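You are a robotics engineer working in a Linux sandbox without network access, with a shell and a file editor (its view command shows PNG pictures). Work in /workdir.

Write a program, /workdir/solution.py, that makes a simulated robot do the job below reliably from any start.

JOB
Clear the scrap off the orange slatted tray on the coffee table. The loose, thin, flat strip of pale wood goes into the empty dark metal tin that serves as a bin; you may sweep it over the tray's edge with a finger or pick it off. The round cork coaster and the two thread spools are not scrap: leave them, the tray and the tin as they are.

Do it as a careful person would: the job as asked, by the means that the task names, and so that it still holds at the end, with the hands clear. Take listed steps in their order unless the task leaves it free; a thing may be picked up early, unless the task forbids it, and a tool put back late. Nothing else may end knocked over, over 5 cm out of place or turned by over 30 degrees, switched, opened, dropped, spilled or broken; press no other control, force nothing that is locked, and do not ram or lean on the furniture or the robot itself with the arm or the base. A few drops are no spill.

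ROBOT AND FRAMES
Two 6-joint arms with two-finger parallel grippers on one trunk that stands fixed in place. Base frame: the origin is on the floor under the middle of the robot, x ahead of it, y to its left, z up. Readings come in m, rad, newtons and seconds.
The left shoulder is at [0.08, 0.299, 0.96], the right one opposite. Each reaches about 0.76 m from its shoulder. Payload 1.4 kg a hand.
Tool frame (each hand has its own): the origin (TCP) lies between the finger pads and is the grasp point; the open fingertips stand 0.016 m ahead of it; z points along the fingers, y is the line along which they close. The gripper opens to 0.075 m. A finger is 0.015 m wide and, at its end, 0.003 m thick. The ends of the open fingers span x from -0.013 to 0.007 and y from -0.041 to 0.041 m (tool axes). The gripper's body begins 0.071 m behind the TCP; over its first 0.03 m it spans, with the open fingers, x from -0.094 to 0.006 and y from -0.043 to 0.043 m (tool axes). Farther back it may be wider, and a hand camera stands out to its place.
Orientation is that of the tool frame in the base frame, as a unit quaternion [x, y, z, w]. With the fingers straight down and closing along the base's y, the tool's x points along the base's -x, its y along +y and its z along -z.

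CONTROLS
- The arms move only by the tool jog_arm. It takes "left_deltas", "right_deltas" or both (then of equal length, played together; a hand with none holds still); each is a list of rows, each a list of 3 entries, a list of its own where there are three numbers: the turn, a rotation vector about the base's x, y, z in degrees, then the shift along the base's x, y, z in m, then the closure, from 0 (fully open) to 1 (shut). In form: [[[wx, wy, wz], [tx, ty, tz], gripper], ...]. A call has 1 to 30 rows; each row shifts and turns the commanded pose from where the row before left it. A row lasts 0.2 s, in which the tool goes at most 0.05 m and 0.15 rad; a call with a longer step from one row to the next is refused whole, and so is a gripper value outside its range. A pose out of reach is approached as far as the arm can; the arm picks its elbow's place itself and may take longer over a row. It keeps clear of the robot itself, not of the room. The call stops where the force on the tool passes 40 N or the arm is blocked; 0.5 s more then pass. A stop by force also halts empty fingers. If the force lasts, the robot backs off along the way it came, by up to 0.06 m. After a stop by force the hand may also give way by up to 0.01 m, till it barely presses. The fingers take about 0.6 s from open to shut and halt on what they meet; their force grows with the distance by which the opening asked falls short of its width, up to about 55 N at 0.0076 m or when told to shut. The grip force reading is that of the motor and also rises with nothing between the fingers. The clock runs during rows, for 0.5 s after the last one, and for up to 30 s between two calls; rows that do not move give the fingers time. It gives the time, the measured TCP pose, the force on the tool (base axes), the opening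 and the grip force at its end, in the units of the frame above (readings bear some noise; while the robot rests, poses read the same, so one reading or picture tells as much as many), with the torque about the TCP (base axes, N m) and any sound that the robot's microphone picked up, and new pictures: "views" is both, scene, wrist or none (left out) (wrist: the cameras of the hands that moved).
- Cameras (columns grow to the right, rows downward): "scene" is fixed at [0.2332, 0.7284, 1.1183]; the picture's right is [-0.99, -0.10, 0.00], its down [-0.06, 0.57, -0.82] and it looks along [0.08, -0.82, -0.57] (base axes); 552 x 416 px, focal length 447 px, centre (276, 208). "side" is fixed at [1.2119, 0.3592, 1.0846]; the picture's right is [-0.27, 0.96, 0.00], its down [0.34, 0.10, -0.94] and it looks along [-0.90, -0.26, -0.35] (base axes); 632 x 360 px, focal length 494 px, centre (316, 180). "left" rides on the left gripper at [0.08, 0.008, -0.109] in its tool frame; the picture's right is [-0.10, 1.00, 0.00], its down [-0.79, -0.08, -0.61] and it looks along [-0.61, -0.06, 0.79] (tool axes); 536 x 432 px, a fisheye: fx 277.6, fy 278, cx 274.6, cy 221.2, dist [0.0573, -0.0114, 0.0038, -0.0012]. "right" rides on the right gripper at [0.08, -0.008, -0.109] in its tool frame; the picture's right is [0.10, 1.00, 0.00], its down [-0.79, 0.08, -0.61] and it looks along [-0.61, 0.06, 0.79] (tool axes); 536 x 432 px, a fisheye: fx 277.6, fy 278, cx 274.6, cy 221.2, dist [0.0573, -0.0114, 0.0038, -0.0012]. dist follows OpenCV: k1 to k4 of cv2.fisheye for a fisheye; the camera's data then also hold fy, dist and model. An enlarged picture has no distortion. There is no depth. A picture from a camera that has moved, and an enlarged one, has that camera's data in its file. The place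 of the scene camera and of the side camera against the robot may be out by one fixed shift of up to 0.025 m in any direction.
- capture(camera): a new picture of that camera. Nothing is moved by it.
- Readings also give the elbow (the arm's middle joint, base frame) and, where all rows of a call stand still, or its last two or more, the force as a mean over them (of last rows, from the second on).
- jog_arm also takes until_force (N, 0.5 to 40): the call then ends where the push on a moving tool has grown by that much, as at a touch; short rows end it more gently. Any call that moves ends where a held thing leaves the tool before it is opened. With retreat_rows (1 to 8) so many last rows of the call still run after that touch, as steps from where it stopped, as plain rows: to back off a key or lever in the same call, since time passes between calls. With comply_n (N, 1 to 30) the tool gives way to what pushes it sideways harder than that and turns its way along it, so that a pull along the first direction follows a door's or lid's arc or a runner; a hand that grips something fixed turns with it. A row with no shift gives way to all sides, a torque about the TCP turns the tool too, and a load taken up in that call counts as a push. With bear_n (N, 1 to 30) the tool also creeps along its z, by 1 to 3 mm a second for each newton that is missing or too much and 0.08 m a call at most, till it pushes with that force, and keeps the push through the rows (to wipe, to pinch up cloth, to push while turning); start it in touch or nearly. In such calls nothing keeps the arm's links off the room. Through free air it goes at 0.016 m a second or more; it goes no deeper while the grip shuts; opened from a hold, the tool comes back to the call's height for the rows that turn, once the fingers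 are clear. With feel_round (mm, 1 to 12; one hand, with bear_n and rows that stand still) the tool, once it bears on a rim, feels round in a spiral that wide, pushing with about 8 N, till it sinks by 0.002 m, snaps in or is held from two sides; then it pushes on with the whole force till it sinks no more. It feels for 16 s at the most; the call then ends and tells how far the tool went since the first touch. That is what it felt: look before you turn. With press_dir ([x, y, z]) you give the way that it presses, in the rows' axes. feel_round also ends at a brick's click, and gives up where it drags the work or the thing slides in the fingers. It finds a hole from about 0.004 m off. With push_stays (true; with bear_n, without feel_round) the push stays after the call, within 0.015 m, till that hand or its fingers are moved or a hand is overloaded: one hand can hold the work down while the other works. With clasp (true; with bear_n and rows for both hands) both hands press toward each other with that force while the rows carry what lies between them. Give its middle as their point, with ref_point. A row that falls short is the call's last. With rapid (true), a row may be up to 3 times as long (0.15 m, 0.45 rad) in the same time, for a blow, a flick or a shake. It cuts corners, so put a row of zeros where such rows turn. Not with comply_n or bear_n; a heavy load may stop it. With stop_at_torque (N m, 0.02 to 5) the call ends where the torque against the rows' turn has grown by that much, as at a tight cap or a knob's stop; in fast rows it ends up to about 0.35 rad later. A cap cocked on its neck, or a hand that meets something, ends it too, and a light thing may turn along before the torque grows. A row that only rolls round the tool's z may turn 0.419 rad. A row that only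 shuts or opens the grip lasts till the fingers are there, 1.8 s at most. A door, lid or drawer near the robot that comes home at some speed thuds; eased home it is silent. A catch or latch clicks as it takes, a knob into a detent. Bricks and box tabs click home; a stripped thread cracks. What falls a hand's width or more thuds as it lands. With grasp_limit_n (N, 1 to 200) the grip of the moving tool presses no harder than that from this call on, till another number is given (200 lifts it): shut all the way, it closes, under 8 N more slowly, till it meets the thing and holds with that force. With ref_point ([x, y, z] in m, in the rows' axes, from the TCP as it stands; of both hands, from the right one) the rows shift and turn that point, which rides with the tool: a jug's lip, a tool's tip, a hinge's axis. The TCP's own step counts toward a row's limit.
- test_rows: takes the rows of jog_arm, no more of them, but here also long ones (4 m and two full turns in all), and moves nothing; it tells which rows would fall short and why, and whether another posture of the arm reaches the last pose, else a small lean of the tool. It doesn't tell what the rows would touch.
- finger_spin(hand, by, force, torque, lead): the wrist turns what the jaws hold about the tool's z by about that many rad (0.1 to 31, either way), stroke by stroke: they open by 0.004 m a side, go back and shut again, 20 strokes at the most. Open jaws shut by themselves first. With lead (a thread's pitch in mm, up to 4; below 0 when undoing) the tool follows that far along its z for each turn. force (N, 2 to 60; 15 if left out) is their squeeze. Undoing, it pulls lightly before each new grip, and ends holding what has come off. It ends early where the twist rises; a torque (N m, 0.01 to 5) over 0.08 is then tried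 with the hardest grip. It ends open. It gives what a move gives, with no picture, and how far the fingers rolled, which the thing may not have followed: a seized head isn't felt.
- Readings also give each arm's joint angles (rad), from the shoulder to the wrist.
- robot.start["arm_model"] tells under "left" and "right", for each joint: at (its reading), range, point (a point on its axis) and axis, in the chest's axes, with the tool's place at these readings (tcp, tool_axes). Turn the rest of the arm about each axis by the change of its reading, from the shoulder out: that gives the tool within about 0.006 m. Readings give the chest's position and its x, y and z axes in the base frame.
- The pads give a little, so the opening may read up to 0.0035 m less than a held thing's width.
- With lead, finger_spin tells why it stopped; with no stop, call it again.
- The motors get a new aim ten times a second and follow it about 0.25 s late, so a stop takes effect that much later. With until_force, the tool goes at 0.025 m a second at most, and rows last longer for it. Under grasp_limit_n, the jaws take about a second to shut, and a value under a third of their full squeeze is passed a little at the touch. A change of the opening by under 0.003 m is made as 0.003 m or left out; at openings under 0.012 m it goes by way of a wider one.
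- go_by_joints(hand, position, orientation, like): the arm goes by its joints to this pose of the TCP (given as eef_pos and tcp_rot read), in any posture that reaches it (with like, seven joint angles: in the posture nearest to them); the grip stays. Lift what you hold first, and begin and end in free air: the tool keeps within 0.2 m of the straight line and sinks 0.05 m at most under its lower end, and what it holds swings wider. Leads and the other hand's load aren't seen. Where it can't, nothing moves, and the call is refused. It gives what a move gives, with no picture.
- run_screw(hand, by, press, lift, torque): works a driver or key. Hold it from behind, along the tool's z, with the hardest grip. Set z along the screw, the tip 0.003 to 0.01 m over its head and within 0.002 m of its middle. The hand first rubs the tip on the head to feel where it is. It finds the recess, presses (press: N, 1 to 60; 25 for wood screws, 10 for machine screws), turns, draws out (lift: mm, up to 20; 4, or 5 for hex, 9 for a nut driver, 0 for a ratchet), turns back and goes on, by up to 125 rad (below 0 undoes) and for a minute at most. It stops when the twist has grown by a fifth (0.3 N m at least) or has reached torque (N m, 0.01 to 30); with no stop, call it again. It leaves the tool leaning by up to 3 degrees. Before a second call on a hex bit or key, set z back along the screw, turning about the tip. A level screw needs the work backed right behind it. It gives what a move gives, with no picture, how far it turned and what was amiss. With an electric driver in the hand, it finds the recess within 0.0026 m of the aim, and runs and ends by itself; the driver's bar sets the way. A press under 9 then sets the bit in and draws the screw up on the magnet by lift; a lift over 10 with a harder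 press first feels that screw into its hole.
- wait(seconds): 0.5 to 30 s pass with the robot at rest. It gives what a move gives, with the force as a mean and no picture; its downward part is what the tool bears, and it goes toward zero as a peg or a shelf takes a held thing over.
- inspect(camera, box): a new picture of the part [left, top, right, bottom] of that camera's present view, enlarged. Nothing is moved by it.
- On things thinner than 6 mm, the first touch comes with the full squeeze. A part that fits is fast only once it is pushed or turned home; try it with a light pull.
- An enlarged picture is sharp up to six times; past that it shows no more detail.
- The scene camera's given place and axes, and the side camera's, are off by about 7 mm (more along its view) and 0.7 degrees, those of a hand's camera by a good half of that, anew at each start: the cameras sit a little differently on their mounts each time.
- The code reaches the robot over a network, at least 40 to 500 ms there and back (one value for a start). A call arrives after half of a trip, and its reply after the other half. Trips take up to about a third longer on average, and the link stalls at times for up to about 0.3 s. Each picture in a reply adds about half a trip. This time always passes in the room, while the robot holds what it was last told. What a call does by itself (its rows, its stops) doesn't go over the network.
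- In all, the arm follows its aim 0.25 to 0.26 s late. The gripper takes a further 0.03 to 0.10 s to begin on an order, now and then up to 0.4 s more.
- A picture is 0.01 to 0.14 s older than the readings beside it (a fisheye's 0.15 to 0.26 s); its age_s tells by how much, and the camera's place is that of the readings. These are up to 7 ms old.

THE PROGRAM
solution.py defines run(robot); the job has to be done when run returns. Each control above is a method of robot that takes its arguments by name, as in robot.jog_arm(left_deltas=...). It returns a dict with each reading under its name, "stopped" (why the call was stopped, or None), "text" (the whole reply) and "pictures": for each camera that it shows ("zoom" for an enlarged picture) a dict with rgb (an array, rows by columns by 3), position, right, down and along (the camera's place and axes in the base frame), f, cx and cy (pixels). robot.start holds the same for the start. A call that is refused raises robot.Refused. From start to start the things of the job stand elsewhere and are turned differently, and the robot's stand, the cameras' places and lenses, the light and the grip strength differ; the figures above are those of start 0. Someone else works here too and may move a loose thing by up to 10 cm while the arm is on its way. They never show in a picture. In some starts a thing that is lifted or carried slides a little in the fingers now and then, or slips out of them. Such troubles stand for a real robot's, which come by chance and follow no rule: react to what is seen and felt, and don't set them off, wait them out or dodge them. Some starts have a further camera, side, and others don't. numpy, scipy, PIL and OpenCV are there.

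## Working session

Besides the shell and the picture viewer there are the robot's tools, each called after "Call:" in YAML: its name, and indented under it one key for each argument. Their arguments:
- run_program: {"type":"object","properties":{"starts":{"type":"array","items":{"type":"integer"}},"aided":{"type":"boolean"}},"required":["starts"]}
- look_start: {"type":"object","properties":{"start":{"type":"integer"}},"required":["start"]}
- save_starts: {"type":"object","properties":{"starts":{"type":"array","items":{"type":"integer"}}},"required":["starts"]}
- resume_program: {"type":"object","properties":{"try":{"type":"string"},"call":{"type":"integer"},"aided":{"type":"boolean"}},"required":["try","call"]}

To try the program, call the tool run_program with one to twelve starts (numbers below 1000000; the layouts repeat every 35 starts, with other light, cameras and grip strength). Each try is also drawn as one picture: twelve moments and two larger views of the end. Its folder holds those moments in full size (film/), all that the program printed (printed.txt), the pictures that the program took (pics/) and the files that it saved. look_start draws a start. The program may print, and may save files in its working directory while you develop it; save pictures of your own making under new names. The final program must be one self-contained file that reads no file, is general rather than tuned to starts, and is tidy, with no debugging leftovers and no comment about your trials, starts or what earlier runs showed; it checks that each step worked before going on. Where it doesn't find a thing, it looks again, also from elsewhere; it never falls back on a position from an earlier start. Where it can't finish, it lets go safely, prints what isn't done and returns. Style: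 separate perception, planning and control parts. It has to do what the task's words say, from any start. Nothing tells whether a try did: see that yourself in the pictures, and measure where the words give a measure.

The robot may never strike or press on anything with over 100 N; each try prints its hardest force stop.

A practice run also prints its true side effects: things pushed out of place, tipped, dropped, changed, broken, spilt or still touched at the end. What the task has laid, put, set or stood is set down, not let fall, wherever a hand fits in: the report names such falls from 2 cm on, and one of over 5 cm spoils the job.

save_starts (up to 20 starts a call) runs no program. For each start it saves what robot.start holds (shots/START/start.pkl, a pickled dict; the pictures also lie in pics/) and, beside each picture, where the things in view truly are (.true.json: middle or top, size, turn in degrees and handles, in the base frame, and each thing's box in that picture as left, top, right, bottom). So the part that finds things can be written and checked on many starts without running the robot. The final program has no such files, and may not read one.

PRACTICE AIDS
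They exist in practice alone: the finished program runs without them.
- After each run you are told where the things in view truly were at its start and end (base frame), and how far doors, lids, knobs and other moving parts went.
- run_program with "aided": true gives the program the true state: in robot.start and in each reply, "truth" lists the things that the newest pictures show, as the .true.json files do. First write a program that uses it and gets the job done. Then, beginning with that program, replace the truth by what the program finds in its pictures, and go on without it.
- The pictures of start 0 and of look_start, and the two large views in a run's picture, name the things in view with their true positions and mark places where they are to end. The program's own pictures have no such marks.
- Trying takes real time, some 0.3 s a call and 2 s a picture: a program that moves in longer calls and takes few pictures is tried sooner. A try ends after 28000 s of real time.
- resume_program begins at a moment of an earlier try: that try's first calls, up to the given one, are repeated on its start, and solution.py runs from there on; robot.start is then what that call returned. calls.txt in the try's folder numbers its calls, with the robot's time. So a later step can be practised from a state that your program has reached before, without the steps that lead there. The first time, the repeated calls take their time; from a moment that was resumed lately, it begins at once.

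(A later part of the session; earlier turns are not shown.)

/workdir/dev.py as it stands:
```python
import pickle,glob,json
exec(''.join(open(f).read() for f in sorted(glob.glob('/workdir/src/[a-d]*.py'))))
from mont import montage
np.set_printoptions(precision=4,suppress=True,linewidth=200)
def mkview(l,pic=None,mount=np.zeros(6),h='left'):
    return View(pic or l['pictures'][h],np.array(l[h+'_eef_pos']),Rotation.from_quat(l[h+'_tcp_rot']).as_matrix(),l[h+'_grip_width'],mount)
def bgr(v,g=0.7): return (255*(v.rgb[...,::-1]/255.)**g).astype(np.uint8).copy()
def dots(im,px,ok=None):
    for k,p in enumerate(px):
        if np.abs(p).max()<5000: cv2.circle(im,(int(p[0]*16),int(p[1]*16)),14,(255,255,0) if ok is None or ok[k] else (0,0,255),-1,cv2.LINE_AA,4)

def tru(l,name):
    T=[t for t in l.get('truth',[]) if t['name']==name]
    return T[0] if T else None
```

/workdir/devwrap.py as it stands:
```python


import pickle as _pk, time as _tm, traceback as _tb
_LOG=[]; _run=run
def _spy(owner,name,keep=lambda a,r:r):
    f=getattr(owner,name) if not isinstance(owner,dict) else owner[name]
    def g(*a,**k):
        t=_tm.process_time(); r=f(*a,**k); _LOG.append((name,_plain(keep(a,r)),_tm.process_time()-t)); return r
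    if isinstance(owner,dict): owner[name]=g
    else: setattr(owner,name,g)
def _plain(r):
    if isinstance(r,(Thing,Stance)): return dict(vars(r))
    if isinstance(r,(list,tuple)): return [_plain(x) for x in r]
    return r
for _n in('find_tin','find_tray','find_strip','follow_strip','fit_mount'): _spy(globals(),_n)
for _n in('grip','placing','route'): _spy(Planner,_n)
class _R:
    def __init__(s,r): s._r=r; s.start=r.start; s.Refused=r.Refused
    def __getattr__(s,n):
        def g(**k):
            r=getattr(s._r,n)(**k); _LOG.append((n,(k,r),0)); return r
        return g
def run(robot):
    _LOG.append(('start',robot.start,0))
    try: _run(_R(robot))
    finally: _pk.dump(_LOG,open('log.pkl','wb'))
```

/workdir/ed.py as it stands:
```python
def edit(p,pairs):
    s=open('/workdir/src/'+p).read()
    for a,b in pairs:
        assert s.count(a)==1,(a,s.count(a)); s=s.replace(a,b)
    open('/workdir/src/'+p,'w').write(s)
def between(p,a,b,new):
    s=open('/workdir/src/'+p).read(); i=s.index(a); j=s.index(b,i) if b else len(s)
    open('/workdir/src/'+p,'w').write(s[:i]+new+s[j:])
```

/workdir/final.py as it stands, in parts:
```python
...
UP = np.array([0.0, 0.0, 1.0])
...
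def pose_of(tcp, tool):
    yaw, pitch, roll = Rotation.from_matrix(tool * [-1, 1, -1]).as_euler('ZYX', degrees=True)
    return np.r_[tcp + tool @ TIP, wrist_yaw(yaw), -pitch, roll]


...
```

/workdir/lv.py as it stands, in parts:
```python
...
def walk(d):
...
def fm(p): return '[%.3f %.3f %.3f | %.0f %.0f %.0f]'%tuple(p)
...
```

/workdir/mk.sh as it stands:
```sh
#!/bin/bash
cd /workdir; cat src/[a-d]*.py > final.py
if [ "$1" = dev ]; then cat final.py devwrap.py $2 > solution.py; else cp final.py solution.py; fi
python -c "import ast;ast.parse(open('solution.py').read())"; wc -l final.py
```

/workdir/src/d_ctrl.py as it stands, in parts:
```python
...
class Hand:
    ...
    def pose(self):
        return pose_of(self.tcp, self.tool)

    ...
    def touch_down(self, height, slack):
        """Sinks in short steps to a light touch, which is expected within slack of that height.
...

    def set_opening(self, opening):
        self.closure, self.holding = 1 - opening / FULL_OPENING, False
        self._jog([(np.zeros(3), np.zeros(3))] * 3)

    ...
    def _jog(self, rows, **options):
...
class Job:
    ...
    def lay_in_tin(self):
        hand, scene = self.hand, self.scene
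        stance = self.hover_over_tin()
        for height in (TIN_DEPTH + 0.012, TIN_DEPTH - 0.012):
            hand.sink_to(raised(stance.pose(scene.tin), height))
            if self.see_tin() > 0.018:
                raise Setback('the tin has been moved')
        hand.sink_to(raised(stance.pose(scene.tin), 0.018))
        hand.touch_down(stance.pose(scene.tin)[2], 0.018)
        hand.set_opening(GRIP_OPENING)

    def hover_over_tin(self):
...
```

```bash
cd /workdir; cat > t17.py <<'EOF'
from lv import *
import sys
for d in sys.argv[1:]:
    on=False
    for i,n,x,v in walk(d):
        if n=='placing': on=True
        if on and n in('jog_arm','capture'):
            k,r=x; T=[t for t in r.get('truth',[]) if t['name'] in('loaf tin','plant label')]
            s=' '.join('%s %s %s'%(t['centre'],t['yaw'],t['tilt']) for t in T)
            if n=='jog_arm': print(i,(np.sum([w[1] for w in k['left_deltas']],0)*1e3).round(1),fm(pose_of(np.array(r['left_eef_pos']),Rotation.from_quat(r['left_tcp_rot']).as_matrix())),r['left_grip_width'],r['left_wrist_force'],s)
            else: print(i,'cap',s)
EOF
python t17.py 009_start12 009_start20
```

```text
45 [ -91.   230.1 -173.6] [0.301 0.132 0.604 | -4 4 1] 0.0173 [-0.3, 0.3, 1.9] [0.336, 0.141, 0.601] 176.0 16 [0.327, 0.146, 0.515] -2.0 0
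46 [ -3.9   5.7 -11. ] [0.294 0.139 0.592 | -3 2 1] 0.0173 [-0.3, -0.1, 1.4] [0.328, 0.148, 0.589] 177.0 17 [0.327, 0.146, 0.515] -2.0 0
47 cap [0.328, 0.148, 0.589] 177.0 17 [0.327, 0.146, 0.515] -2.0 0
51 [-14.   -2.2  -0.9] [0.281 0.139 0.589 | -2 2 1] 0.0173 [1.1, 0.7, -1.3] [0.316, 0.151, 0.586] 178.0 17 [0.327, 0.146, 0.515] -2.0 0
52 cap [0.316, 0.151, 0.586] 178.0 17 [0.327, 0.146, 0.515] -2.0 0
54 [ -2.2  -4.3 -25. ] [0.279 0.134 0.568 | -3 3 0] 0.0173 [-0.8, 1.0, 2.0] [0.315, 0.147, 0.564] 178.0 17 [0.327, 0.146, 0.515] -2.0 0
55 [-0.6  0.3 -7.2] [0.278 0.134 0.560 | -3 3 0] 0.0173 [-0.9, 1.2, 2.9] [0.314, 0.146, 0.557] 178.0 17 [0.327, 0.146, 0.515] -2.0 0
56 cap [0.314, 0.146, 0.557] 178.0 17 [0.327, 0.146, 0.515] -2.0 0
58 [ -1.8   0.8 -24.5] [0.277 0.134 0.537 | -3 3 0] 0.0173 [-0.3, 1.3, 3.2] [0.313, 0.147, 0.533] 178.0 17 [0.327, 0.146, 0.515] -2.0 0
59 cap [0.313, 0.147, 0.533] 178.0 17 [0.327, 0.146, 0.515] -2.0 0
61 [ -2.5   0.6 -25. ] [0.277 0.134 0.511 | -3 3 0] 0.0173 [-0.7, 0.2, 2.6] [0.312, 0.146, 0.508] 178.0 17 [0.327, 0.146, 0.515] -2.0 0
62 [ -1.6   0.5 -11.3] [0.273 0.136 0.501 | -3 2 0] 0.0173 [-1.0, 0.9, 3.4] [0.309, 0.148, 0.499] 178.0 14 [0.327, 0.146, 0.515] -2.0 0
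63 [ 0.  0. -3.] [0.274 0.135 0.497 | -3 2 1] 0.0173 [-0.7, 0.9, 2.6] [0.31, 0.147, 0.497] 177.0 12 [0.327, 0.146, 0.515] -2.0 0
64 [ 0.  0. -3.] [0.273 0.135 0.494 | -3 2 1] 0.0173 [-0.7, 1.0, 4.3] [0.31, 0.147, 0.495] 177.0 11 [0.327, 0.146, 0.515] -2.0 0
65 [ 0.  0. -3.] [0.273 0.135 0.491 | -3 2 1] 0.0173 [-0.3, 1.1, 4.8] [0.31, 0.147, 0.493] 177.0 9 [0.327, 0.146, 0.515] -2.0 0
66 [ 0.  0. -3.] [0.273 0.135 0.488 | -3 2 1] 0.0173 [-1.1, 1.0, 4.0] [0.31, 0.147, 0.491] 177.0 8 [0.327, 0.146, 0.515] -2.0 0
67 [ 0.  0. -3.] [0.273 0.135 0.486 | -3 2 1] 0.0173 [-0.4, -0.4, 3.1] [0.31, 0.147, 0.489] 177.0 8 [0.327, 0.146, 0.515] -2.0 0
68 [ 0.  0. -3.] [0.272 0.135 0.483 | -3 2 1] 0.0173 [-1.7, 1.3, 4.5] [0.31, 0.147, 0.488] 177.0 7 [0.327, 0.146, 0.515] -2.0 0
69 [ 0.  0. -3.] [0.272 0.135 0.483 | -3 2 1] 0.0172 [-1.3, 0.9, 7.2] [0.31, 0.147, 0.488] 177.0 8 [0.327, 0.146, 0.515] -2.0 0
70 [ 0.  0. -3.] [0.272 0.135 0.482 | -3 1 1] 0.0172 [-2.0, 1.6, 10.5] [0.31, 0.147, 0.488] 177.0 8 [0.327, 0.146, 0.515] -2.0 0
71 [0. 0. 5.] [0.272 0.135 0.483 | -3 1 1] 0.0172 [2.9, -0.4, 5.3] [0.31, 0.147, 0.488] 177.0 8 [0.327, 0.146, 0.515] -2.0 0
72 [0. 0. 0.] [0.271 0.138 0.483 | -3 1 2] 0.0381 [0.8, 1.9, 4.7] [0.308, 0.143, 0.485] 179.0 0 [0.325, 0.142, 0.515] 0.0 0
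73 [0. 0. 0.] [0.271 0.138 0.483 | -3 1 2] 0.0381 [0.9, 1.7, 5.0] [0.308, 0.143, 0.485] 179.0 0 [0.325, 0.142, 0.515] 0.0 0
74 [  0.    0.  124.6] [0.271 0.139 0.600 | -3 2 1] 0.0382 [0.7, -0.4, -2.1] [0.308, 0.144, 0.485] 178.0 0 [0.325, 0.142, 0.515] 0.0 0
75 [0. 0. 0.] [0.270 0.139 0.600 | -3 2 1] 0.075 [0.7, -0.1, -1.8] [0.308, 0.144, 0.485] 178.0 0 [0.325, 0.142, 0.515] 0.0 0
77 [110.9  41.5 300.3] [0.379 0.177 0.895 | -90 -0 -1] 0.075 [-1.3, -1.3, -1.3] [0.308, 0.144, 0.485] 178.0 0 [0.325, 0.142, 0.515] 0.0 0
78 cap [0.308, 0.144, 0.485] 178.0 0 [0.325, 0.142, 0.515] 0.0 0
45 [ -14.   230.7 -171.4] [0.328 0.147 0.603 | -8 2 0] 0.0174 [-3.0, 0.8, 4.0] [0.362, 0.143, 0.606] 174.0 6 [0.379, 0.144, 0.515] 176.0 0
46 [ -1.4   5.3 -11.3] [0.326 0.152 0.592 | -8 1 1] 0.0174 [-1.1, -0.3, 0.7] [0.361, 0.149, 0.593] 175.0 7 [0.379, 0.144, 0.515] 176.0 0
47 cap [0.361, 0.149, 0.593] 175.0 7 [0.379, 0.144, 0.515] 176.0 0
49 [  2.5  -2.8 -11.1] [0.329 0.151 0.581 | -7 1 1] 0.0174 [-1.3, 0.7, 2.5] [0.363, 0.149, 0.583] 175.0 7 [0.379, 0.144, 0.515] 176.0 0
50 [  0.2  -1.8 -23.5] [0.331 0.149 0.558 | -7 1 1] 0.0174 [-0.6, -0.4, 1.3] [0.365, 0.147, 0.559] 175.0 7 [0.379, 0.144, 0.515] 176.0 0
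51 cap [0.365, 0.147, 0.559] 175.0 7 [0.379, 0.144, 0.515] 176.0 0
53 [ -1.3  -0.8 -24.5] [0.329 0.148 0.534 | -7 1 1] 0.0174 [-1.7, 1.2, 2.9] [0.364, 0.147, 0.535] 176.0 7 [0.379, 0.144, 0.515] 176.0 0
54 cap [0.364, 0.147, 0.535] 176.0 7 [0.379, 0.144, 0.515] 176.0 0
56 [ -0.7  -0.6 -25. ] [0.329 0.147 0.509 | -7 1 0] 0.0174 [-1.0, 0.1, 2.5] [0.365, 0.147, 0.51] 176.0 7 [0.379, 0.144, 0.515] 176.0 0
57 [ -0.1   0.2 -11.6] [0.328 0.148 0.497 | -7 1 0] 0.0174 [-1.7, 1.4, 1.9] [0.364, 0.147, 0.499] 175.0 7 [0.379, 0.144, 0.515] 176.0 0
58 [ 0.  0. -3.] [0.328 0.148 0.494 | -7 1 0] 0.0174 [-1.5, 1.5, 3.1] [0.364, 0.147, 0.496] 175.0 7 [0.379, 0.144, 0.515] 176.0 0
59 [ 0.  0. -3.] [0.329 0.148 0.492 | -7 1 0] 0.0174 [-1.4, 0.5, 3.0] [0.364, 0.147, 0.494] 175.0 7 [0.379, 0.144, 0.515] 176.0 0
60 [ 0.  0. -3.] [0.329 0.147 0.489 | -7 1 0] 0.0174 [-2.0, 1.4, 4.4] [0.364, 0.147, 0.491] 175.0 6 [0.379, 0.144, 0.515] 176.0 0
61 [ 0.  0. -3.] [0.329 0.147 0.486 | -7 1 0] 0.0174 [-2.1, 1.3, 5.2] [0.365, 0.147, 0.489] 175.0 4 [0.379, 0.144, 0.515] 176.0 0
62 [ 0.  0. -3.] [0.329 0.147 0.484 | -7 1 1] 0.0174 [-1.7, 1.8, 4.4] [0.365, 0.147, 0.488] 175.0 2 [0.379, 0.144, 0.515] 176.0 0
63 [ 0.  0. -3.] [0.329 0.147 0.484 | -7 1 0] 0.0174 [0.0, 0.3, 3.9] [0.365, 0.147, 0.488] 175.0 2 [0.379, 0.144, 0.515] 176.0 0
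64 [ 0.  0. -3.] [0.329 0.147 0.483 | -7 1 0] 0.0174 [-2.3, 0.9, 9.7] [0.365, 0.147, 0.487] 175.0 2 [0.379, 0.144, 0.515] 176.0 0
65 [0. 0. 5.] [0.329 0.147 0.484 | -7 1 0] 0.0174 [1.6, -0.9, 4.2] [0.365, 0.147, 0.488] 175.0 2 [0.379, 0.144, 0.515] 176.0 0
66 [0. 0. 0.] [0.329 0.148 0.484 | -7 1 1] 0.0382 [1.7, -0.7, 2.3] [0.364, 0.144, 0.485] 176.0 0 [0.378, 0.14, 0.515] 177.0 0
67 [0. 0. 0.] [0.329 0.148 0.484 | -7 1 1] 0.0382 [1.2, -0.7, 3.3] [0.364, 0.144, 0.485] 176.0 0 [0.378, 0.14, 0.515] 177.0 0
68 [  0.    0.  121.5] [0.326 0.150 0.595 | -8 1 1] 0.0384 [1.4, -1.8, -2.1] [0.364, 0.144, 0.485] 176.0 0 [0.378, 0.14, 0.515] 177.0 0
69 [0. 0. 0.] [0.325 0.151 0.595 | -8 1 1] 0.075 [2.2, -0.9, -2.2] [0.364, 0.144, 0.485] 176.0 0 [0.378, 0.14, 0.515] 177.0 0
71 [ 55.   29.2 304.6] [0.380 0.178 0.898 | -90 -0 -1] 0.075 [0.7, -0.8, -0.9] [0.364, 0.144, 0.485] 176.0 0 [0.378, 0.14, 0.515] 177.0 0
72 cap [0.364, 0.144, 0.485] 176.0 0 [0.378, 0.14, 0.515] 177.0 0
```

```bash
cd /workdir && cat > t18.py <<'EOF'
from lv import *
import sys,os
for d in sorted(os.listdir('runs')):
    if d[:3] not in sys.argv[1].split(','): continue
    out=[]; prev=None
    for i,n,x,v in walk(d):
        if n=='jog_arm':
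            k,r=x
            T=[t for t in r.get('truth',[]) if t['name']=='plant label']
            if r['left_grip_width']<.025 and T and len(out)<5:
                t=T[0]; p=pose_of(np.array(r['left_eef_pos']),Rotation.from_quat(r['left_tcp_rot']).as_matrix())
                out.append('p%.0f t%d dz%.0f w%.1f'%(p[4],t['tilt'],(t['centre'][2]-p[2])*1e3,r['left_grip_width']*1e3)); f=r['left_grip_force']
    print(d,' | '.join(out),f)
EOF
python t18.py 008,009
```

```text
008_start14 p7 t2 dz-1 w17.5 | p6 t3 dz-2 w17.5 | p7 t2 dz-3 w17.5 | p3 t6 dz2 w17.5 | p1 t6 dz-0 w17.5 18.5
008_start16 p33 t1 dz-1 w17.0 | p31 t3 dz-3 w17.0 | p32 t2 dz-3 w17.0 | p21 t13 dz-5 w17.0 | p20 t14 dz-6 w17.0 19.7
008_start17 p26 t3 dz-1 w17.0 | p25 t5 dz-3 w17.0 | p25 t4 dz-3 w17.0 | p9 t20 dz-7 w17.0 | p7 t22 dz-8 w17.0 19.2
008_start2 p32 t2 dz-1 w17.2 | p32 t2 dz-2 w17.2 | p32 t3 dz-3 w17.2 | p16 t16 dz-6 w17.2 | p15 t17 dz-6 w17.2 15.8
008_start25 p35 t5 dz3 w17.3 | p32 t3 dz2 w17.1 | p32 t4 dz1 w17.1 | p13 t28 dz-9 w17.1 | p12 t29 dz-9 w17.1 15.7
008_start3 p13 t2 dz3 w17.5 | p13 t2 dz3 w17.5 | p13 t3 dz2 w17.5 | p10 t4 dz5 w17.5 | p2 t12 dz-1 w17.5 16.9
009_start11 p-0 t2 dz2 w17.5 | p-1 t2 dz2 w17.5 | p0 t1 dz2 w17.5 | p3 t2 dz7 w17.5 | p2 t1 dz7 w17.5 18.8
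009_start12 p16 t2 dz-4 w17.3 | p15 t2 dz-5 w17.3 | p16 t1 dz-4 w17.3 | p4 t16 dz-3 w17.3 | p2 t17 dz-3 w17.3 16.3
009_start13 p11 t2 dz3 w17.5 | p10 t3 dz2 w17.5 | p10 t3 dz2 w17.5 | p4 t8 dz3 w17.5 | p3 t9 dz2 w17.5 15.8
009_start18 p8 t2 dz2 w17.3 | p7 t3 dz2 w17.3 | p8 t2 dz1 w17.3 | p2 t5 dz4 w17.3 | p2 t5 dz4 w17.3 16.0
009_start19 p4 t2 dz-1 w17.5 | p3 t3 dz-2 w17.5 | p3 t2 dz-1 w17.5 | p7 t2 dz4 w17.5 | p3 t2 dz3 w17.5 15.8
009_start20 p2 t2 dz-0 w17.4 | p1 t2 dz-1 w17.4 | p2 t3 dz-1 w17.4 | p2 t6 dz3 w17.4 | p1 t7 dz1 w17.4 16.9
009_start21 p25 t2 dz1 w17.0 | p24 t3 dz0 w17.0 | p25 t2 dz1 w17.0 | p11 t14 dz-5 w17.0 | p9 t16 dz-6 w17.0 16.0
009_start22 p11 t2 dz3 w17.3 | p10 t3 dz2 w17.3 | p10 t2 dz2 w17.3 | p5 t4 dz4 w17.3 | p4 t5 dz3 w17.3 16.5
009_start23 p11 t2 dz3 w17.4 | p10 t3 dz3 w17.4 | p11 t1 dz3 w17.4 | p4 t6 dz3 w17.4 | p3 t7 dz2 w17.4 15.9
009_start24 p-0 t2 dz1 w17.4 | p-1 t2 dz-0 w17.4 | p-0 t2 dz1 w17.4 | p2 t4 dz7 w17.4 | p2 t4 dz7 w17.4 16.3
009_start7 p4 t2 dz1 w17.3 | p4 t3 dz-0 w17.3 | p4 t2 dz-1 w17.3 | p3 t3 dz2 w17.3 | p3 t3 dz3 w17.3 16.5
009_start9 p3 t2 dz-2 w17.4 | p2 t3 dz-3 w17.4 | p2 t2 dz-2 w17.4 | p4 t1 dz4 w17.4 | p2 t2 dz3 w17.4 17.1
```

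```bash
cd /workdir && python - <<'EOF'
from ed import *
edit('d_ctrl.py',[('''    def set_opening''','''    def lift_off(self):
        """Rises till the fingertips just clear what they rest on."""
        level = self.pose[2]
        for _ in range(8):
            self._jog([(np.zeros(3), 0.003 * UP)])
            if self.pose[2] > level + 0.0015:
                return

    def set_opening'''),
('''        hand.touch_down(stance.pose(scene.tin)[2], 0.018)
''','''        hand.touch_down(stance.pose(scene.tin)[2], 0.018)
        hand.lift_off()
''')])
EOF
./mk.sh dev
```

```text
1088 final.py
```

Call:
run_program:
  starts: [10,15,26,27,28,29,30,31,32,33,34,35]
  aided: true

```text
start 10: the program ran to its end; ended at 99 s after 61 calls; force stops 0; side effects: none; picture: runs/010_start10/film.png
truly, at the start (base frame, m): plant label middle [0.438, -0.157, 0.675], turned 86.0 degrees; loaf tin middle [0.533, 0.067, 0.515], turned -180.0 degrees; thread spool middle [0.37, -0.21, 0.696], turned 90.0 degrees; cork coaster middle [0.495, -0.192, 0.677], turned 90.0 degrees; thread spool middle [0.532, -0.2, 0.703], turned 90.0 degrees; slatted sofa arm tray middle [0.45, -0.19, 0.577], turned -180.0 degrees
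truly, at the end (base frame, m): plant label middle [0.514, 0.063, 0.485], turned -176.0 degrees; loaf tin middle [0.533, 0.067, 0.515], turned -180.0 degrees; thread spool middle [0.37, -0.21, 0.696], turned 90.0 degrees; thread spool middle [0.532, -0.2, 0.703], turned 90.0 degrees; cork coaster middle [0.495, -0.193, 0.677], turned 90.0 degrees; slatted sofa arm tray middle [0.45, -0.19, 0.577], turned 180.0 degrees
Done: the strip lies in the tin.

start 15: the program ran to its end; ended at 93 s after 57 calls; force stops 0; side effects: none; picture: runs/010_start15/film.png
truly, at the start (base frame, m): plant label middle [0.388, -0.107, 0.675], turned 86.0 degrees; loaf tin middle [0.26, 0.17, 0.515], turned 174.0 degrees; thread spool middle [0.32, -0.16, 0.696], turned 90.0 degrees; cork coaster middle [0.445, -0.142, 0.677], turned 90.0 degrees; thread spool middle [0.482, -0.15, 0.703], turned 90.0 degrees; slatted sofa arm tray middle [0.4, -0.14, 0.577], turned -180.0 degrees; coffee table middle [0.4, -0.055, 0.242], turned 87.0 degrees
truly, at the end (base frame, m): plant label middle [0.241, 0.177, 0.485], turned 174.0 degrees; loaf tin middle [0.26, 0.17, 0.515], turned 174.0 degrees; thread spool middle [0.32, -0.16, 0.696], turned 90.0 degrees; thread spool middle [0.482, -0.15, 0.703], turned 90.0 degrees; cork coaster middle [0.445, -0.143, 0.677], turned 90.0 degrees
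Done: the strip lies in the tin.

start 26: the program ran to its end; ended at 97 s after 58 calls; force stops 0; side effects: none; picture: runs/010_start26/film.png
truly, at the start (base frame, m): plant label middle [0.388, -0.057, 0.675], turned 86.0 degrees; loaf tin middle [0.406, 0.15, 0.515], turned -8.0 degrees; thread spool middle [0.32, -0.11, 0.696], turned 90.0 degrees; thread spool middle [0.482, -0.1, 0.703], turned 90.0 degrees; cork coaster middle [0.445, -0.092, 0.677], turned 90.0 degrees; slatted sofa arm tray middle [0.4, -0.09, 0.577], turned -180.0 degrees
truly, at the end (base frame, m): plant label middle [0.381, 0.154, 0.485], turned 172.0 degrees; loaf tin middle [0.405, 0.148, 0.515], turned -7.0 degrees; thread spool middle [0.482, -0.1, 0.703], turned 90.0 degrees; cork coaster middle [0.445, -0.093, 0.677], turned 90.0 degrees; thread spool middle [0.32, -0.11, 0.696], turned 90.0 degrees; slatted sofa arm tray middle [0.4, -0.09, 0.577], turned -180.0 degrees
Done: the strip lies in the tin.

start 27: the program ran to its end; ended at 93 s after 61 calls; force stops 0; side effects: none; picture: runs/010_start27/film.png
truly, at the start (base frame, m): plant label middle [0.388, -0.107, 0.675], turned 86.0 degrees; loaf tin middle [0.45, 0.153, 0.515], turned -14.0 degrees; thread spool middle [0.32, -0.16, 0.696], turned 90.0 degrees; thread spool middle [0.482, -0.15, 0.703], turned 90.0 degrees; cork coaster middle [0.445, -0.142, 0.677], turned 90.0 degrees; slatted sofa arm tray middle [0.4, -0.14, 0.577], turned -180.0 degrees; coffee table middle [0.4, -0.055, 0.242], turned 87.0 degrees
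truly, at the end (base frame, m): plant label middle [0.428, 0.158, 0.485], turned 164.0 degrees; loaf tin middle [0.45, 0.153, 0.515], turned -14.0 degrees; thread spool middle [0.32, -0.16, 0.696], turned 90.0 degrees; thread spool middle [0.482, -0.15, 0.703], turned 90.0 degrees; cork coaster middle [0.445, -0.143, 0.677], turned 90.0 degrees; slatted sofa arm tray middle [0.4, -0.14, 0.577], turned -180.0 degrees
Done: the strip lies in the tin.

start 28: the program ran to its end; ended at 96 s after 54 calls; force stops 0; side effects: none; picture: runs/010_start28/film.png
truly, at the start (base frame, m): plant label middle [0.338, -0.107, 0.675], turned 86.0 degrees; loaf tin middle [0.272, 0.149, 0.515], turned -123.0 degrees; thread spool middle [0.432, -0.15, 0.703], turned 90.0 degrees; cork coaster middle [0.395, -0.142, 0.677], turned 90.0 degrees; thread spool middle [0.27, -0.16, 0.696], turned 90.0 degrees; slatted sofa arm tray middle [0.35, -0.14, 0.577], turned -180.0 degrees; coffee table middle [0.35, -0.055, 0.242], turned 87.0 degrees
truly, at the end (base frame, m): plant label middle [0.277, 0.167, 0.485], turned 56.0 degrees; loaf tin middle [0.272, 0.149, 0.515], turned -123.0 degrees; thread spool middle [0.27, -0.16, 0.696], turned 90.0 degrees; thread spool middle [0.432, -0.15, 0.703], turned 90.0 degrees; cork coaster middle [0.395, -0.143, 0.677], turned 90.0 degrees; slatted sofa arm tray middle [0.35, -0.14, 0.577], turned -180.0 degrees
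Done: the strip lies in the tin.

start 29: the program ran to its end; ended at 89 s after 58 calls; force stops 0; side effects: none; picture: runs/010_start29/film.png
truly, at the start (base frame, m): plant label middle [0.388, -0.107, 0.675], turned 86.0 degrees; loaf tin middle [0.517, 0.132, 0.515], turned -2.0 degrees; thread spool middle [0.32, -0.16, 0.696], turned 90.0 degrees; thread spool middle [0.482, -0.15, 0.703], turned 90.0 degrees; cork coaster middle [0.445, -0.142, 0.677], turned 90.0 degrees; slatted sofa arm tray middle [0.4, -0.14, 0.577], turned -180.0 degrees; coffee table middle [0.4, -0.055, 0.242], turned 87.0 degrees
truly, at the end (base frame, m): plant label middle [0.487, 0.135, 0.485], turned 178.0 degrees; loaf tin middle [0.517, 0.132, 0.515], turned -2.0 degrees; thread spool middle [0.32, -0.16, 0.696], turned 90.0 degrees; thread spool middle [0.482, -0.15, 0.703], turned 90.0 degrees; cork coaster middle [0.445, -0.143, 0.677], turned 90.0 degrees
Done: the strip lies in the tin.

start 30: the program ran to its end; ended at 102 s after 61 calls; force stops 0; side effects: none; picture: runs/010_start30/film.png
truly, at the start (base frame, m): plant label middle [0.338, -0.107, 0.675], turned 86.0 degrees; loaf tin middle [0.445, 0.108, 0.515], turned -5.0 degrees; thread spool middle [0.432, -0.15, 0.703], turned 90.0 degrees; cork coaster middle [0.395, -0.142, 0.677], turned 90.0 degrees; thread spool middle [0.27, -0.16, 0.696], turned 90.0 degrees; slatted sofa arm tray middle [0.35, -0.14, 0.577], turned -180.0 degrees; coffee table middle [0.35, -0.055, 0.242], turned 87.0 degrees
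truly, at the end (base frame, m): plant label middle [0.428, 0.111, 0.485], turned 174.0 degrees; loaf tin middle [0.445, 0.108, 0.515], turned -5.0 degrees; thread spool middle [0.27, -0.16, 0.696], turned 90.0 degrees; thread spool middle [0.432, -0.15, 0.703], turned 90.0 degrees; cork coaster middle [0.395, -0.143, 0.677], turned 90.0 degrees; slatted sofa arm tray middle [0.35, -0.14, 0.577], turned -180.0 degrees
Done: the strip lies in the tin.

start 31: the program ran to its end; ended at 85 s after 53 calls; force stops 0; side effects: none; picture: runs/010_start31/film.png
truly, at the start (base frame, m): plant label middle [0.388, -0.107, 0.675], turned 86.0 degrees; loaf tin middle [0.329, 0.151, 0.515], turned 110.0 degrees; thread spool middle [0.32, -0.16, 0.696], turned 90.0 degrees; thread spool middle [0.482, -0.15, 0.703], turned 90.0 degrees; cork coaster middle [0.445, -0.142, 0.677], turned 90.0 degrees; slatted sofa arm tray middle [0.4, -0.14, 0.577], turned -180.0 degrees
truly, at the end (base frame, m): plant label middle [0.32, 0.162, 0.485], turned 110.0 degrees; loaf tin middle [0.329, 0.151, 0.515], turned 110.0 degrees; thread spool middle [0.32, -0.16, 0.696], turned 90.0 degrees; thread spool middle [0.482, -0.15, 0.703], turned 90.0 degrees; cork coaster middle [0.445, -0.143, 0.677], turned 90.0 degrees; slatted sofa arm tray middle [0.4, -0.14, 0.577], turned 180.0 degrees
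Done: the strip lies in the tin.

start 32: the program ran to its end; ended at 102 s after 55 calls; force stops 0; side effects: none; picture: runs/010_start32/film.png
truly, at the start (base frame, m): plant label middle [0.338, -0.107, 0.675], turned 86.0 degrees; loaf tin middle [0.324, 0.144, 0.515], turned 168.0 degrees; thread spool middle [0.432, -0.15, 0.703], turned 90.0 degrees; cork coaster middle [0.395, -0.142, 0.677], turned 90.0 degrees; thread spool middle [0.27, -0.16, 0.696], turned 90.0 degrees; slatted sofa arm tray middle [0.35, -0.14, 0.577], turned -180.0 degrees; coffee table middle [0.35, -0.055, 0.242], turned 87.0 degrees
truly, at the end (base frame, m): plant label middle [0.305, 0.152, 0.485], turned 169.0 degrees; loaf tin middle [0.324, 0.144, 0.515], turned 168.0 degrees; thread spool middle [0.27, -0.16, 0.696], turned 90.0 degrees; thread spool middle [0.432, -0.15, 0.703], turned 90.0 degrees; cork coaster middle [0.395, -0.143, 0.677], turned 90.0 degrees; slatted sofa arm tray middle [0.35, -0.14, 0.577], turned -180.0 degrees
Done: the strip lies in the tin.

start 33: the program ran to its end; ended at 93 s after 60 calls; force stops 0; side effects: none; picture: runs/010_start33/film.png
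truly, at the start (base frame, m): plant label middle [0.438, -0.057, 0.675], turned 86.0 degrees; loaf tin middle [0.432, 0.177, 0.515], turned 5.0 degrees; thread spool middle [0.37, -0.11, 0.696], turned 90.0 degrees; cork coaster middle [0.495, -0.092, 0.677], turned 90.0 degrees; thread spool middle [0.532, -0.1, 0.703], turned 90.0 degrees
truly, at the end (base frame, m): plant label middle [0.412, 0.179, 0.485], turned -176.0 degrees; loaf tin middle [0.432, 0.177, 0.515], turned 5.0 degrees; thread spool middle [0.37, -0.11, 0.696], turned 90.0 degrees; cork coaster middle [0.495, -0.092, 0.677], turned 90.0 degrees; thread spool middle [0.532, -0.1, 0.703], turned 90.0 degrees; slatted sofa arm tray middle [0.45, -0.09, 0.577], turned -180.0 degrees
Done: the strip lies in the tin.

start 34: the program ran to its end; ended at 90 s after 57 calls; force stops 0; side effects: none; picture: runs/010_start34/film.png
truly, at the start (base frame, m): plant label middle [0.388, -0.107, 0.675], turned 86.0 degrees; loaf tin middle [0.278, 0.158, 0.515], turned 124.0 degrees; thread spool middle [0.32, -0.16, 0.696], turned 90.0 degrees; thread spool middle [0.482, -0.15, 0.703], turned 90.0 degrees; cork coaster middle [0.445, -0.142, 0.677], turned 90.0 degrees; slatted sofa arm tray middle [0.4, -0.14, 0.577], turned -180.0 degrees; coffee table middle [0.4, -0.055, 0.242], turned 87.0 degrees
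truly, at the end (base frame, m): plant label middle [0.269, 0.169, 0.485], turned 123.0 degrees; loaf tin middle [0.278, 0.158, 0.515], turned 124.0 degrees; thread spool middle [0.32, -0.16, 0.696], turned 90.0 degrees; thread spool middle [0.482, -0.15, 0.703], turned 90.0 degrees; cork coaster middle [0.445, -0.143, 0.677], turned 90.0 degrees; slatted sofa arm tray middle [0.4, -0.14, 0.577], turned -180.0 degrees
Done: the strip lies in the tin.

start 35: the program ran to its end; ended at 84 s after 53 calls; force stops 0; side effects: none; picture: runs/010_start35/film.png
truly, at the start (base frame, m): plant label middle [0.388, -0.057, 0.675], turned 86.0 degrees; loaf tin middle [0.289, 0.2, 0.515], turned -70.0 degrees; thread spool middle [0.32, -0.11, 0.696], turned 90.0 degrees; thread spool middle [0.482, -0.1, 0.703], turned 90.0 degrees; cork coaster middle [0.445, -0.092, 0.677], turned 90.0 degrees; slatted sofa arm tray middle [0.4, -0.09, 0.577], turned -180.0 degrees
truly, at the end (base frame, m): plant label middle [0.281, 0.215, 0.485], turned 108.0 degrees; loaf tin middle [0.289, 0.2, 0.515], turned -70.0 degrees; thread spool middle [0.482, -0.1, 0.703], turned 90.0 degrees; cork coaster middle [0.445, -0.093, 0.677], turned 90.0 degrees; thread spool middle [0.32, -0.11, 0.696], turned 90.0 degrees; slatted sofa arm tray middle [0.4, -0.09, 0.577], turned -180.0 degrees
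Done: the strip lies in the tin.
```

View /workdir/runs/010_start10/film.png

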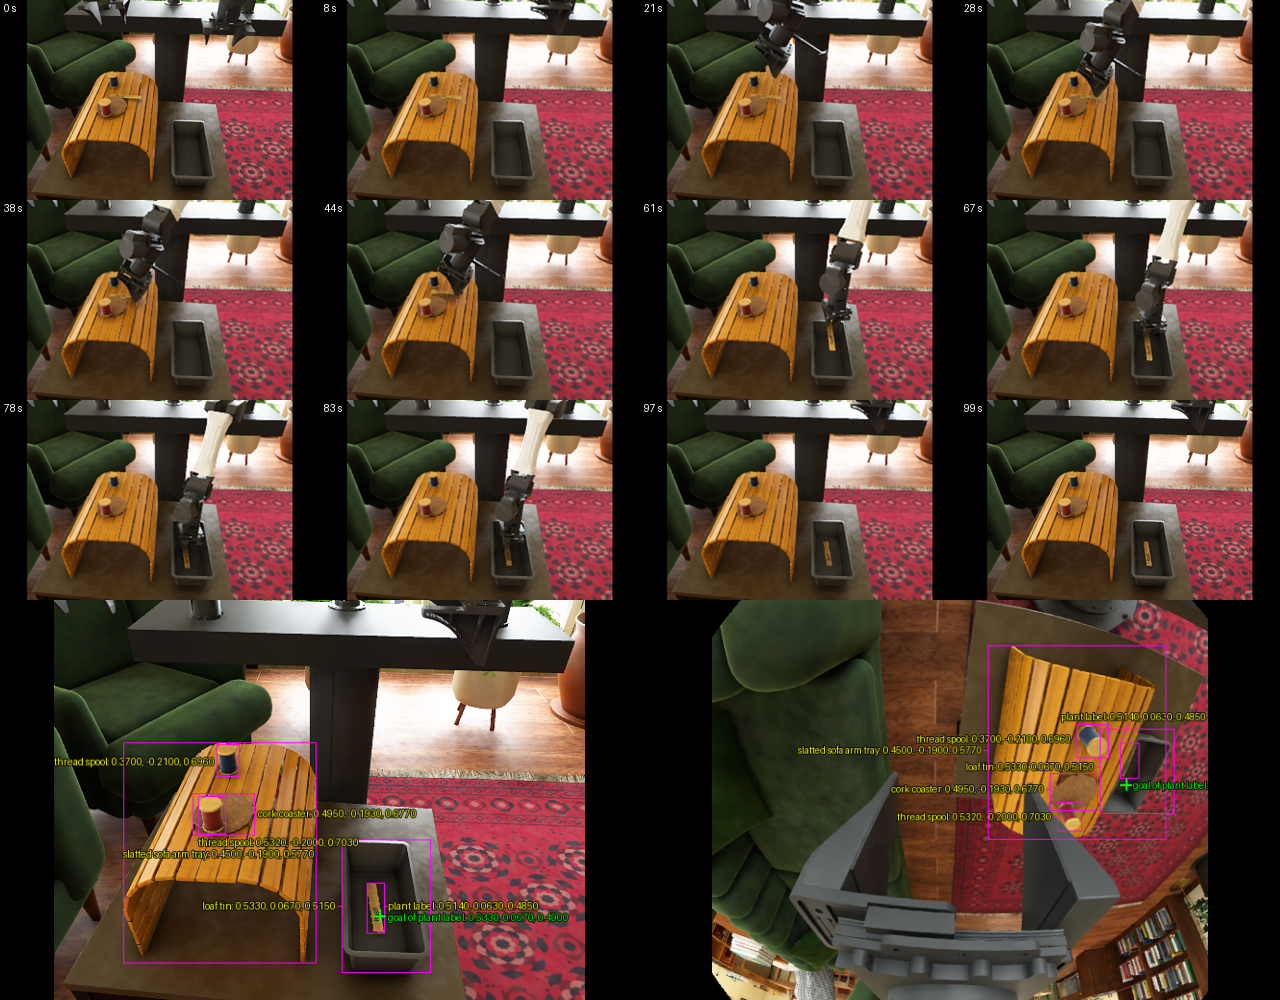

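```bash
cd /workdir && python t18.py 010
```

```text
010_start10 p31 t2 dz-2 w17.2 | p31 t3 dz-3 w17.2 | p31 t2 dz-3 w17.2 | p15 t18 dz-8 w17.2 | p14 t19 dz-9 w17.2 16.4
010_start15 p14 t2 dz-3 w17.3 | p13 t3 dz-3 w17.3 | p14 t2 dz-3 w17.3 | p4 t10 dz-3 w17.3 | p4 t10 dz-3 w17.3 16.1
010_start26 p3 t2 dz-1 w17.5 | p2 t3 dz-2 w17.5 | p3 t1 dz-2 w17.5 | p3 t5 dz3 w17.5 | p2 t5 dz3 w17.5 16.6
010_start27 p7 t2 dz6 w17.3 | p7 t2 dz5 w17.3 | p7 t2 dz5 w17.3 | p3 t5 dz5 w17.3 | p1 t7 dz3 w17.3 16.6
010_start28 p1 t2 dz0 w17.5 | p0 t2 dz0 w17.5 | p1 t2 dz0 w17.5 | p4 t2 dz7 w17.5 | p3 t1 dz6 w17.5 16.8
010_start29 p12 t2 dz1 w17.3 | p11 t3 dz0 w17.3 | p12 t2 dz1 w17.3 | p8 t4 dz3 w17.3 | p7 t5 dz2 w17.3 16.1
010_start30 p7 t0 dz1 w17.4 | p6 t1 dz0 w17.4 | p7 t0 dz0 w17.4 | p4 t6 dz4 w17.4 | p2 t6 dz3 w17.4 17.5
010_start31 p12 t2 dz2 w17.3 | p12 t2 dz1 w17.3 | p12 t2 dz1 w17.3 | p5 t8 dz-0 w17.3 | p4 t9 dz-1 w17.3 15.8
010_start32 p1 t2 dz1 w17.5 | p0 t2 dz0 w17.5 | p1 t2 dz0 w17.5 | p4 t2 dz8 w17.5 | p2 t2 dz7 w17.5 17.2
010_start33 p13 t2 dz0 w17.4 | p12 t3 dz-0 w17.4 | p13 t2 dz-0 w17.4 | p5 t9 dz1 w17.4 | p4 t10 dz1 w17.4 19.0
010_start34 p12 t2 dz3 w17.4 | p12 t2 dz2 w17.4 | p12 t2 dz2 w17.4 | p6 t8 dz2 w17.4 | p4 t9 dz1 w17.4 16.2
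010_start35 p2 t2 dz-4 w17.3 | p1 t6 dz-6 w17.3 | p1 t6 dz-7 w17.3 | p3 t6 dz1 w17.3 | p2 t7 dz0 w17.3 16.2
```

```bash
cd /workdir && cat > inject.py <<'EOF'

import random as _rnd
_getattr=_R.__getattr__
_ST=dict(done=False,seen=0)
_WHEN=_rnd.SystemRandom().choice(WHENS)
def _inj(s,n):
    g=_getattr(s,n)
    if n!='jog_arm': return g
    def h(**k):
        rows=k.get('left_deltas')
        if rows and rows[0][2]==1.0 and not _ST['done'] and 'grasp_limit_n' not in k:
            _ST['seen']+=1
            call,frac=_WHEN
            if _ST['seen']==call:
                _ST['done']=True
                cut=max(1,int(len(rows)*frac)); z=[0,0,0]
                r=g(left_deltas=rows[:cut]+[[z,z,.66]]*3+[[z,z,1.0]]*4,views='none')
                print('INJECTED drop',_WHEN,r['left_eef_pos'],[t for t in r.get('truth',[]) if t['name']=='plant label'])
                return r
        return g(**k)
    return h
_R.__getattr__=_inj
EOF
echo "WHENS=[(1,1.0),(2,.5),(2,1.0),(3,.15),(3,.25),(3,.35),(3,.5),(3,.65),(3,.8)]" > /tmp/w.py; cat /tmp/w.py inject.py > /tmp/inj.py; ./mk.sh dev /tmp/inj.py
```

```text
1088 final.py
```

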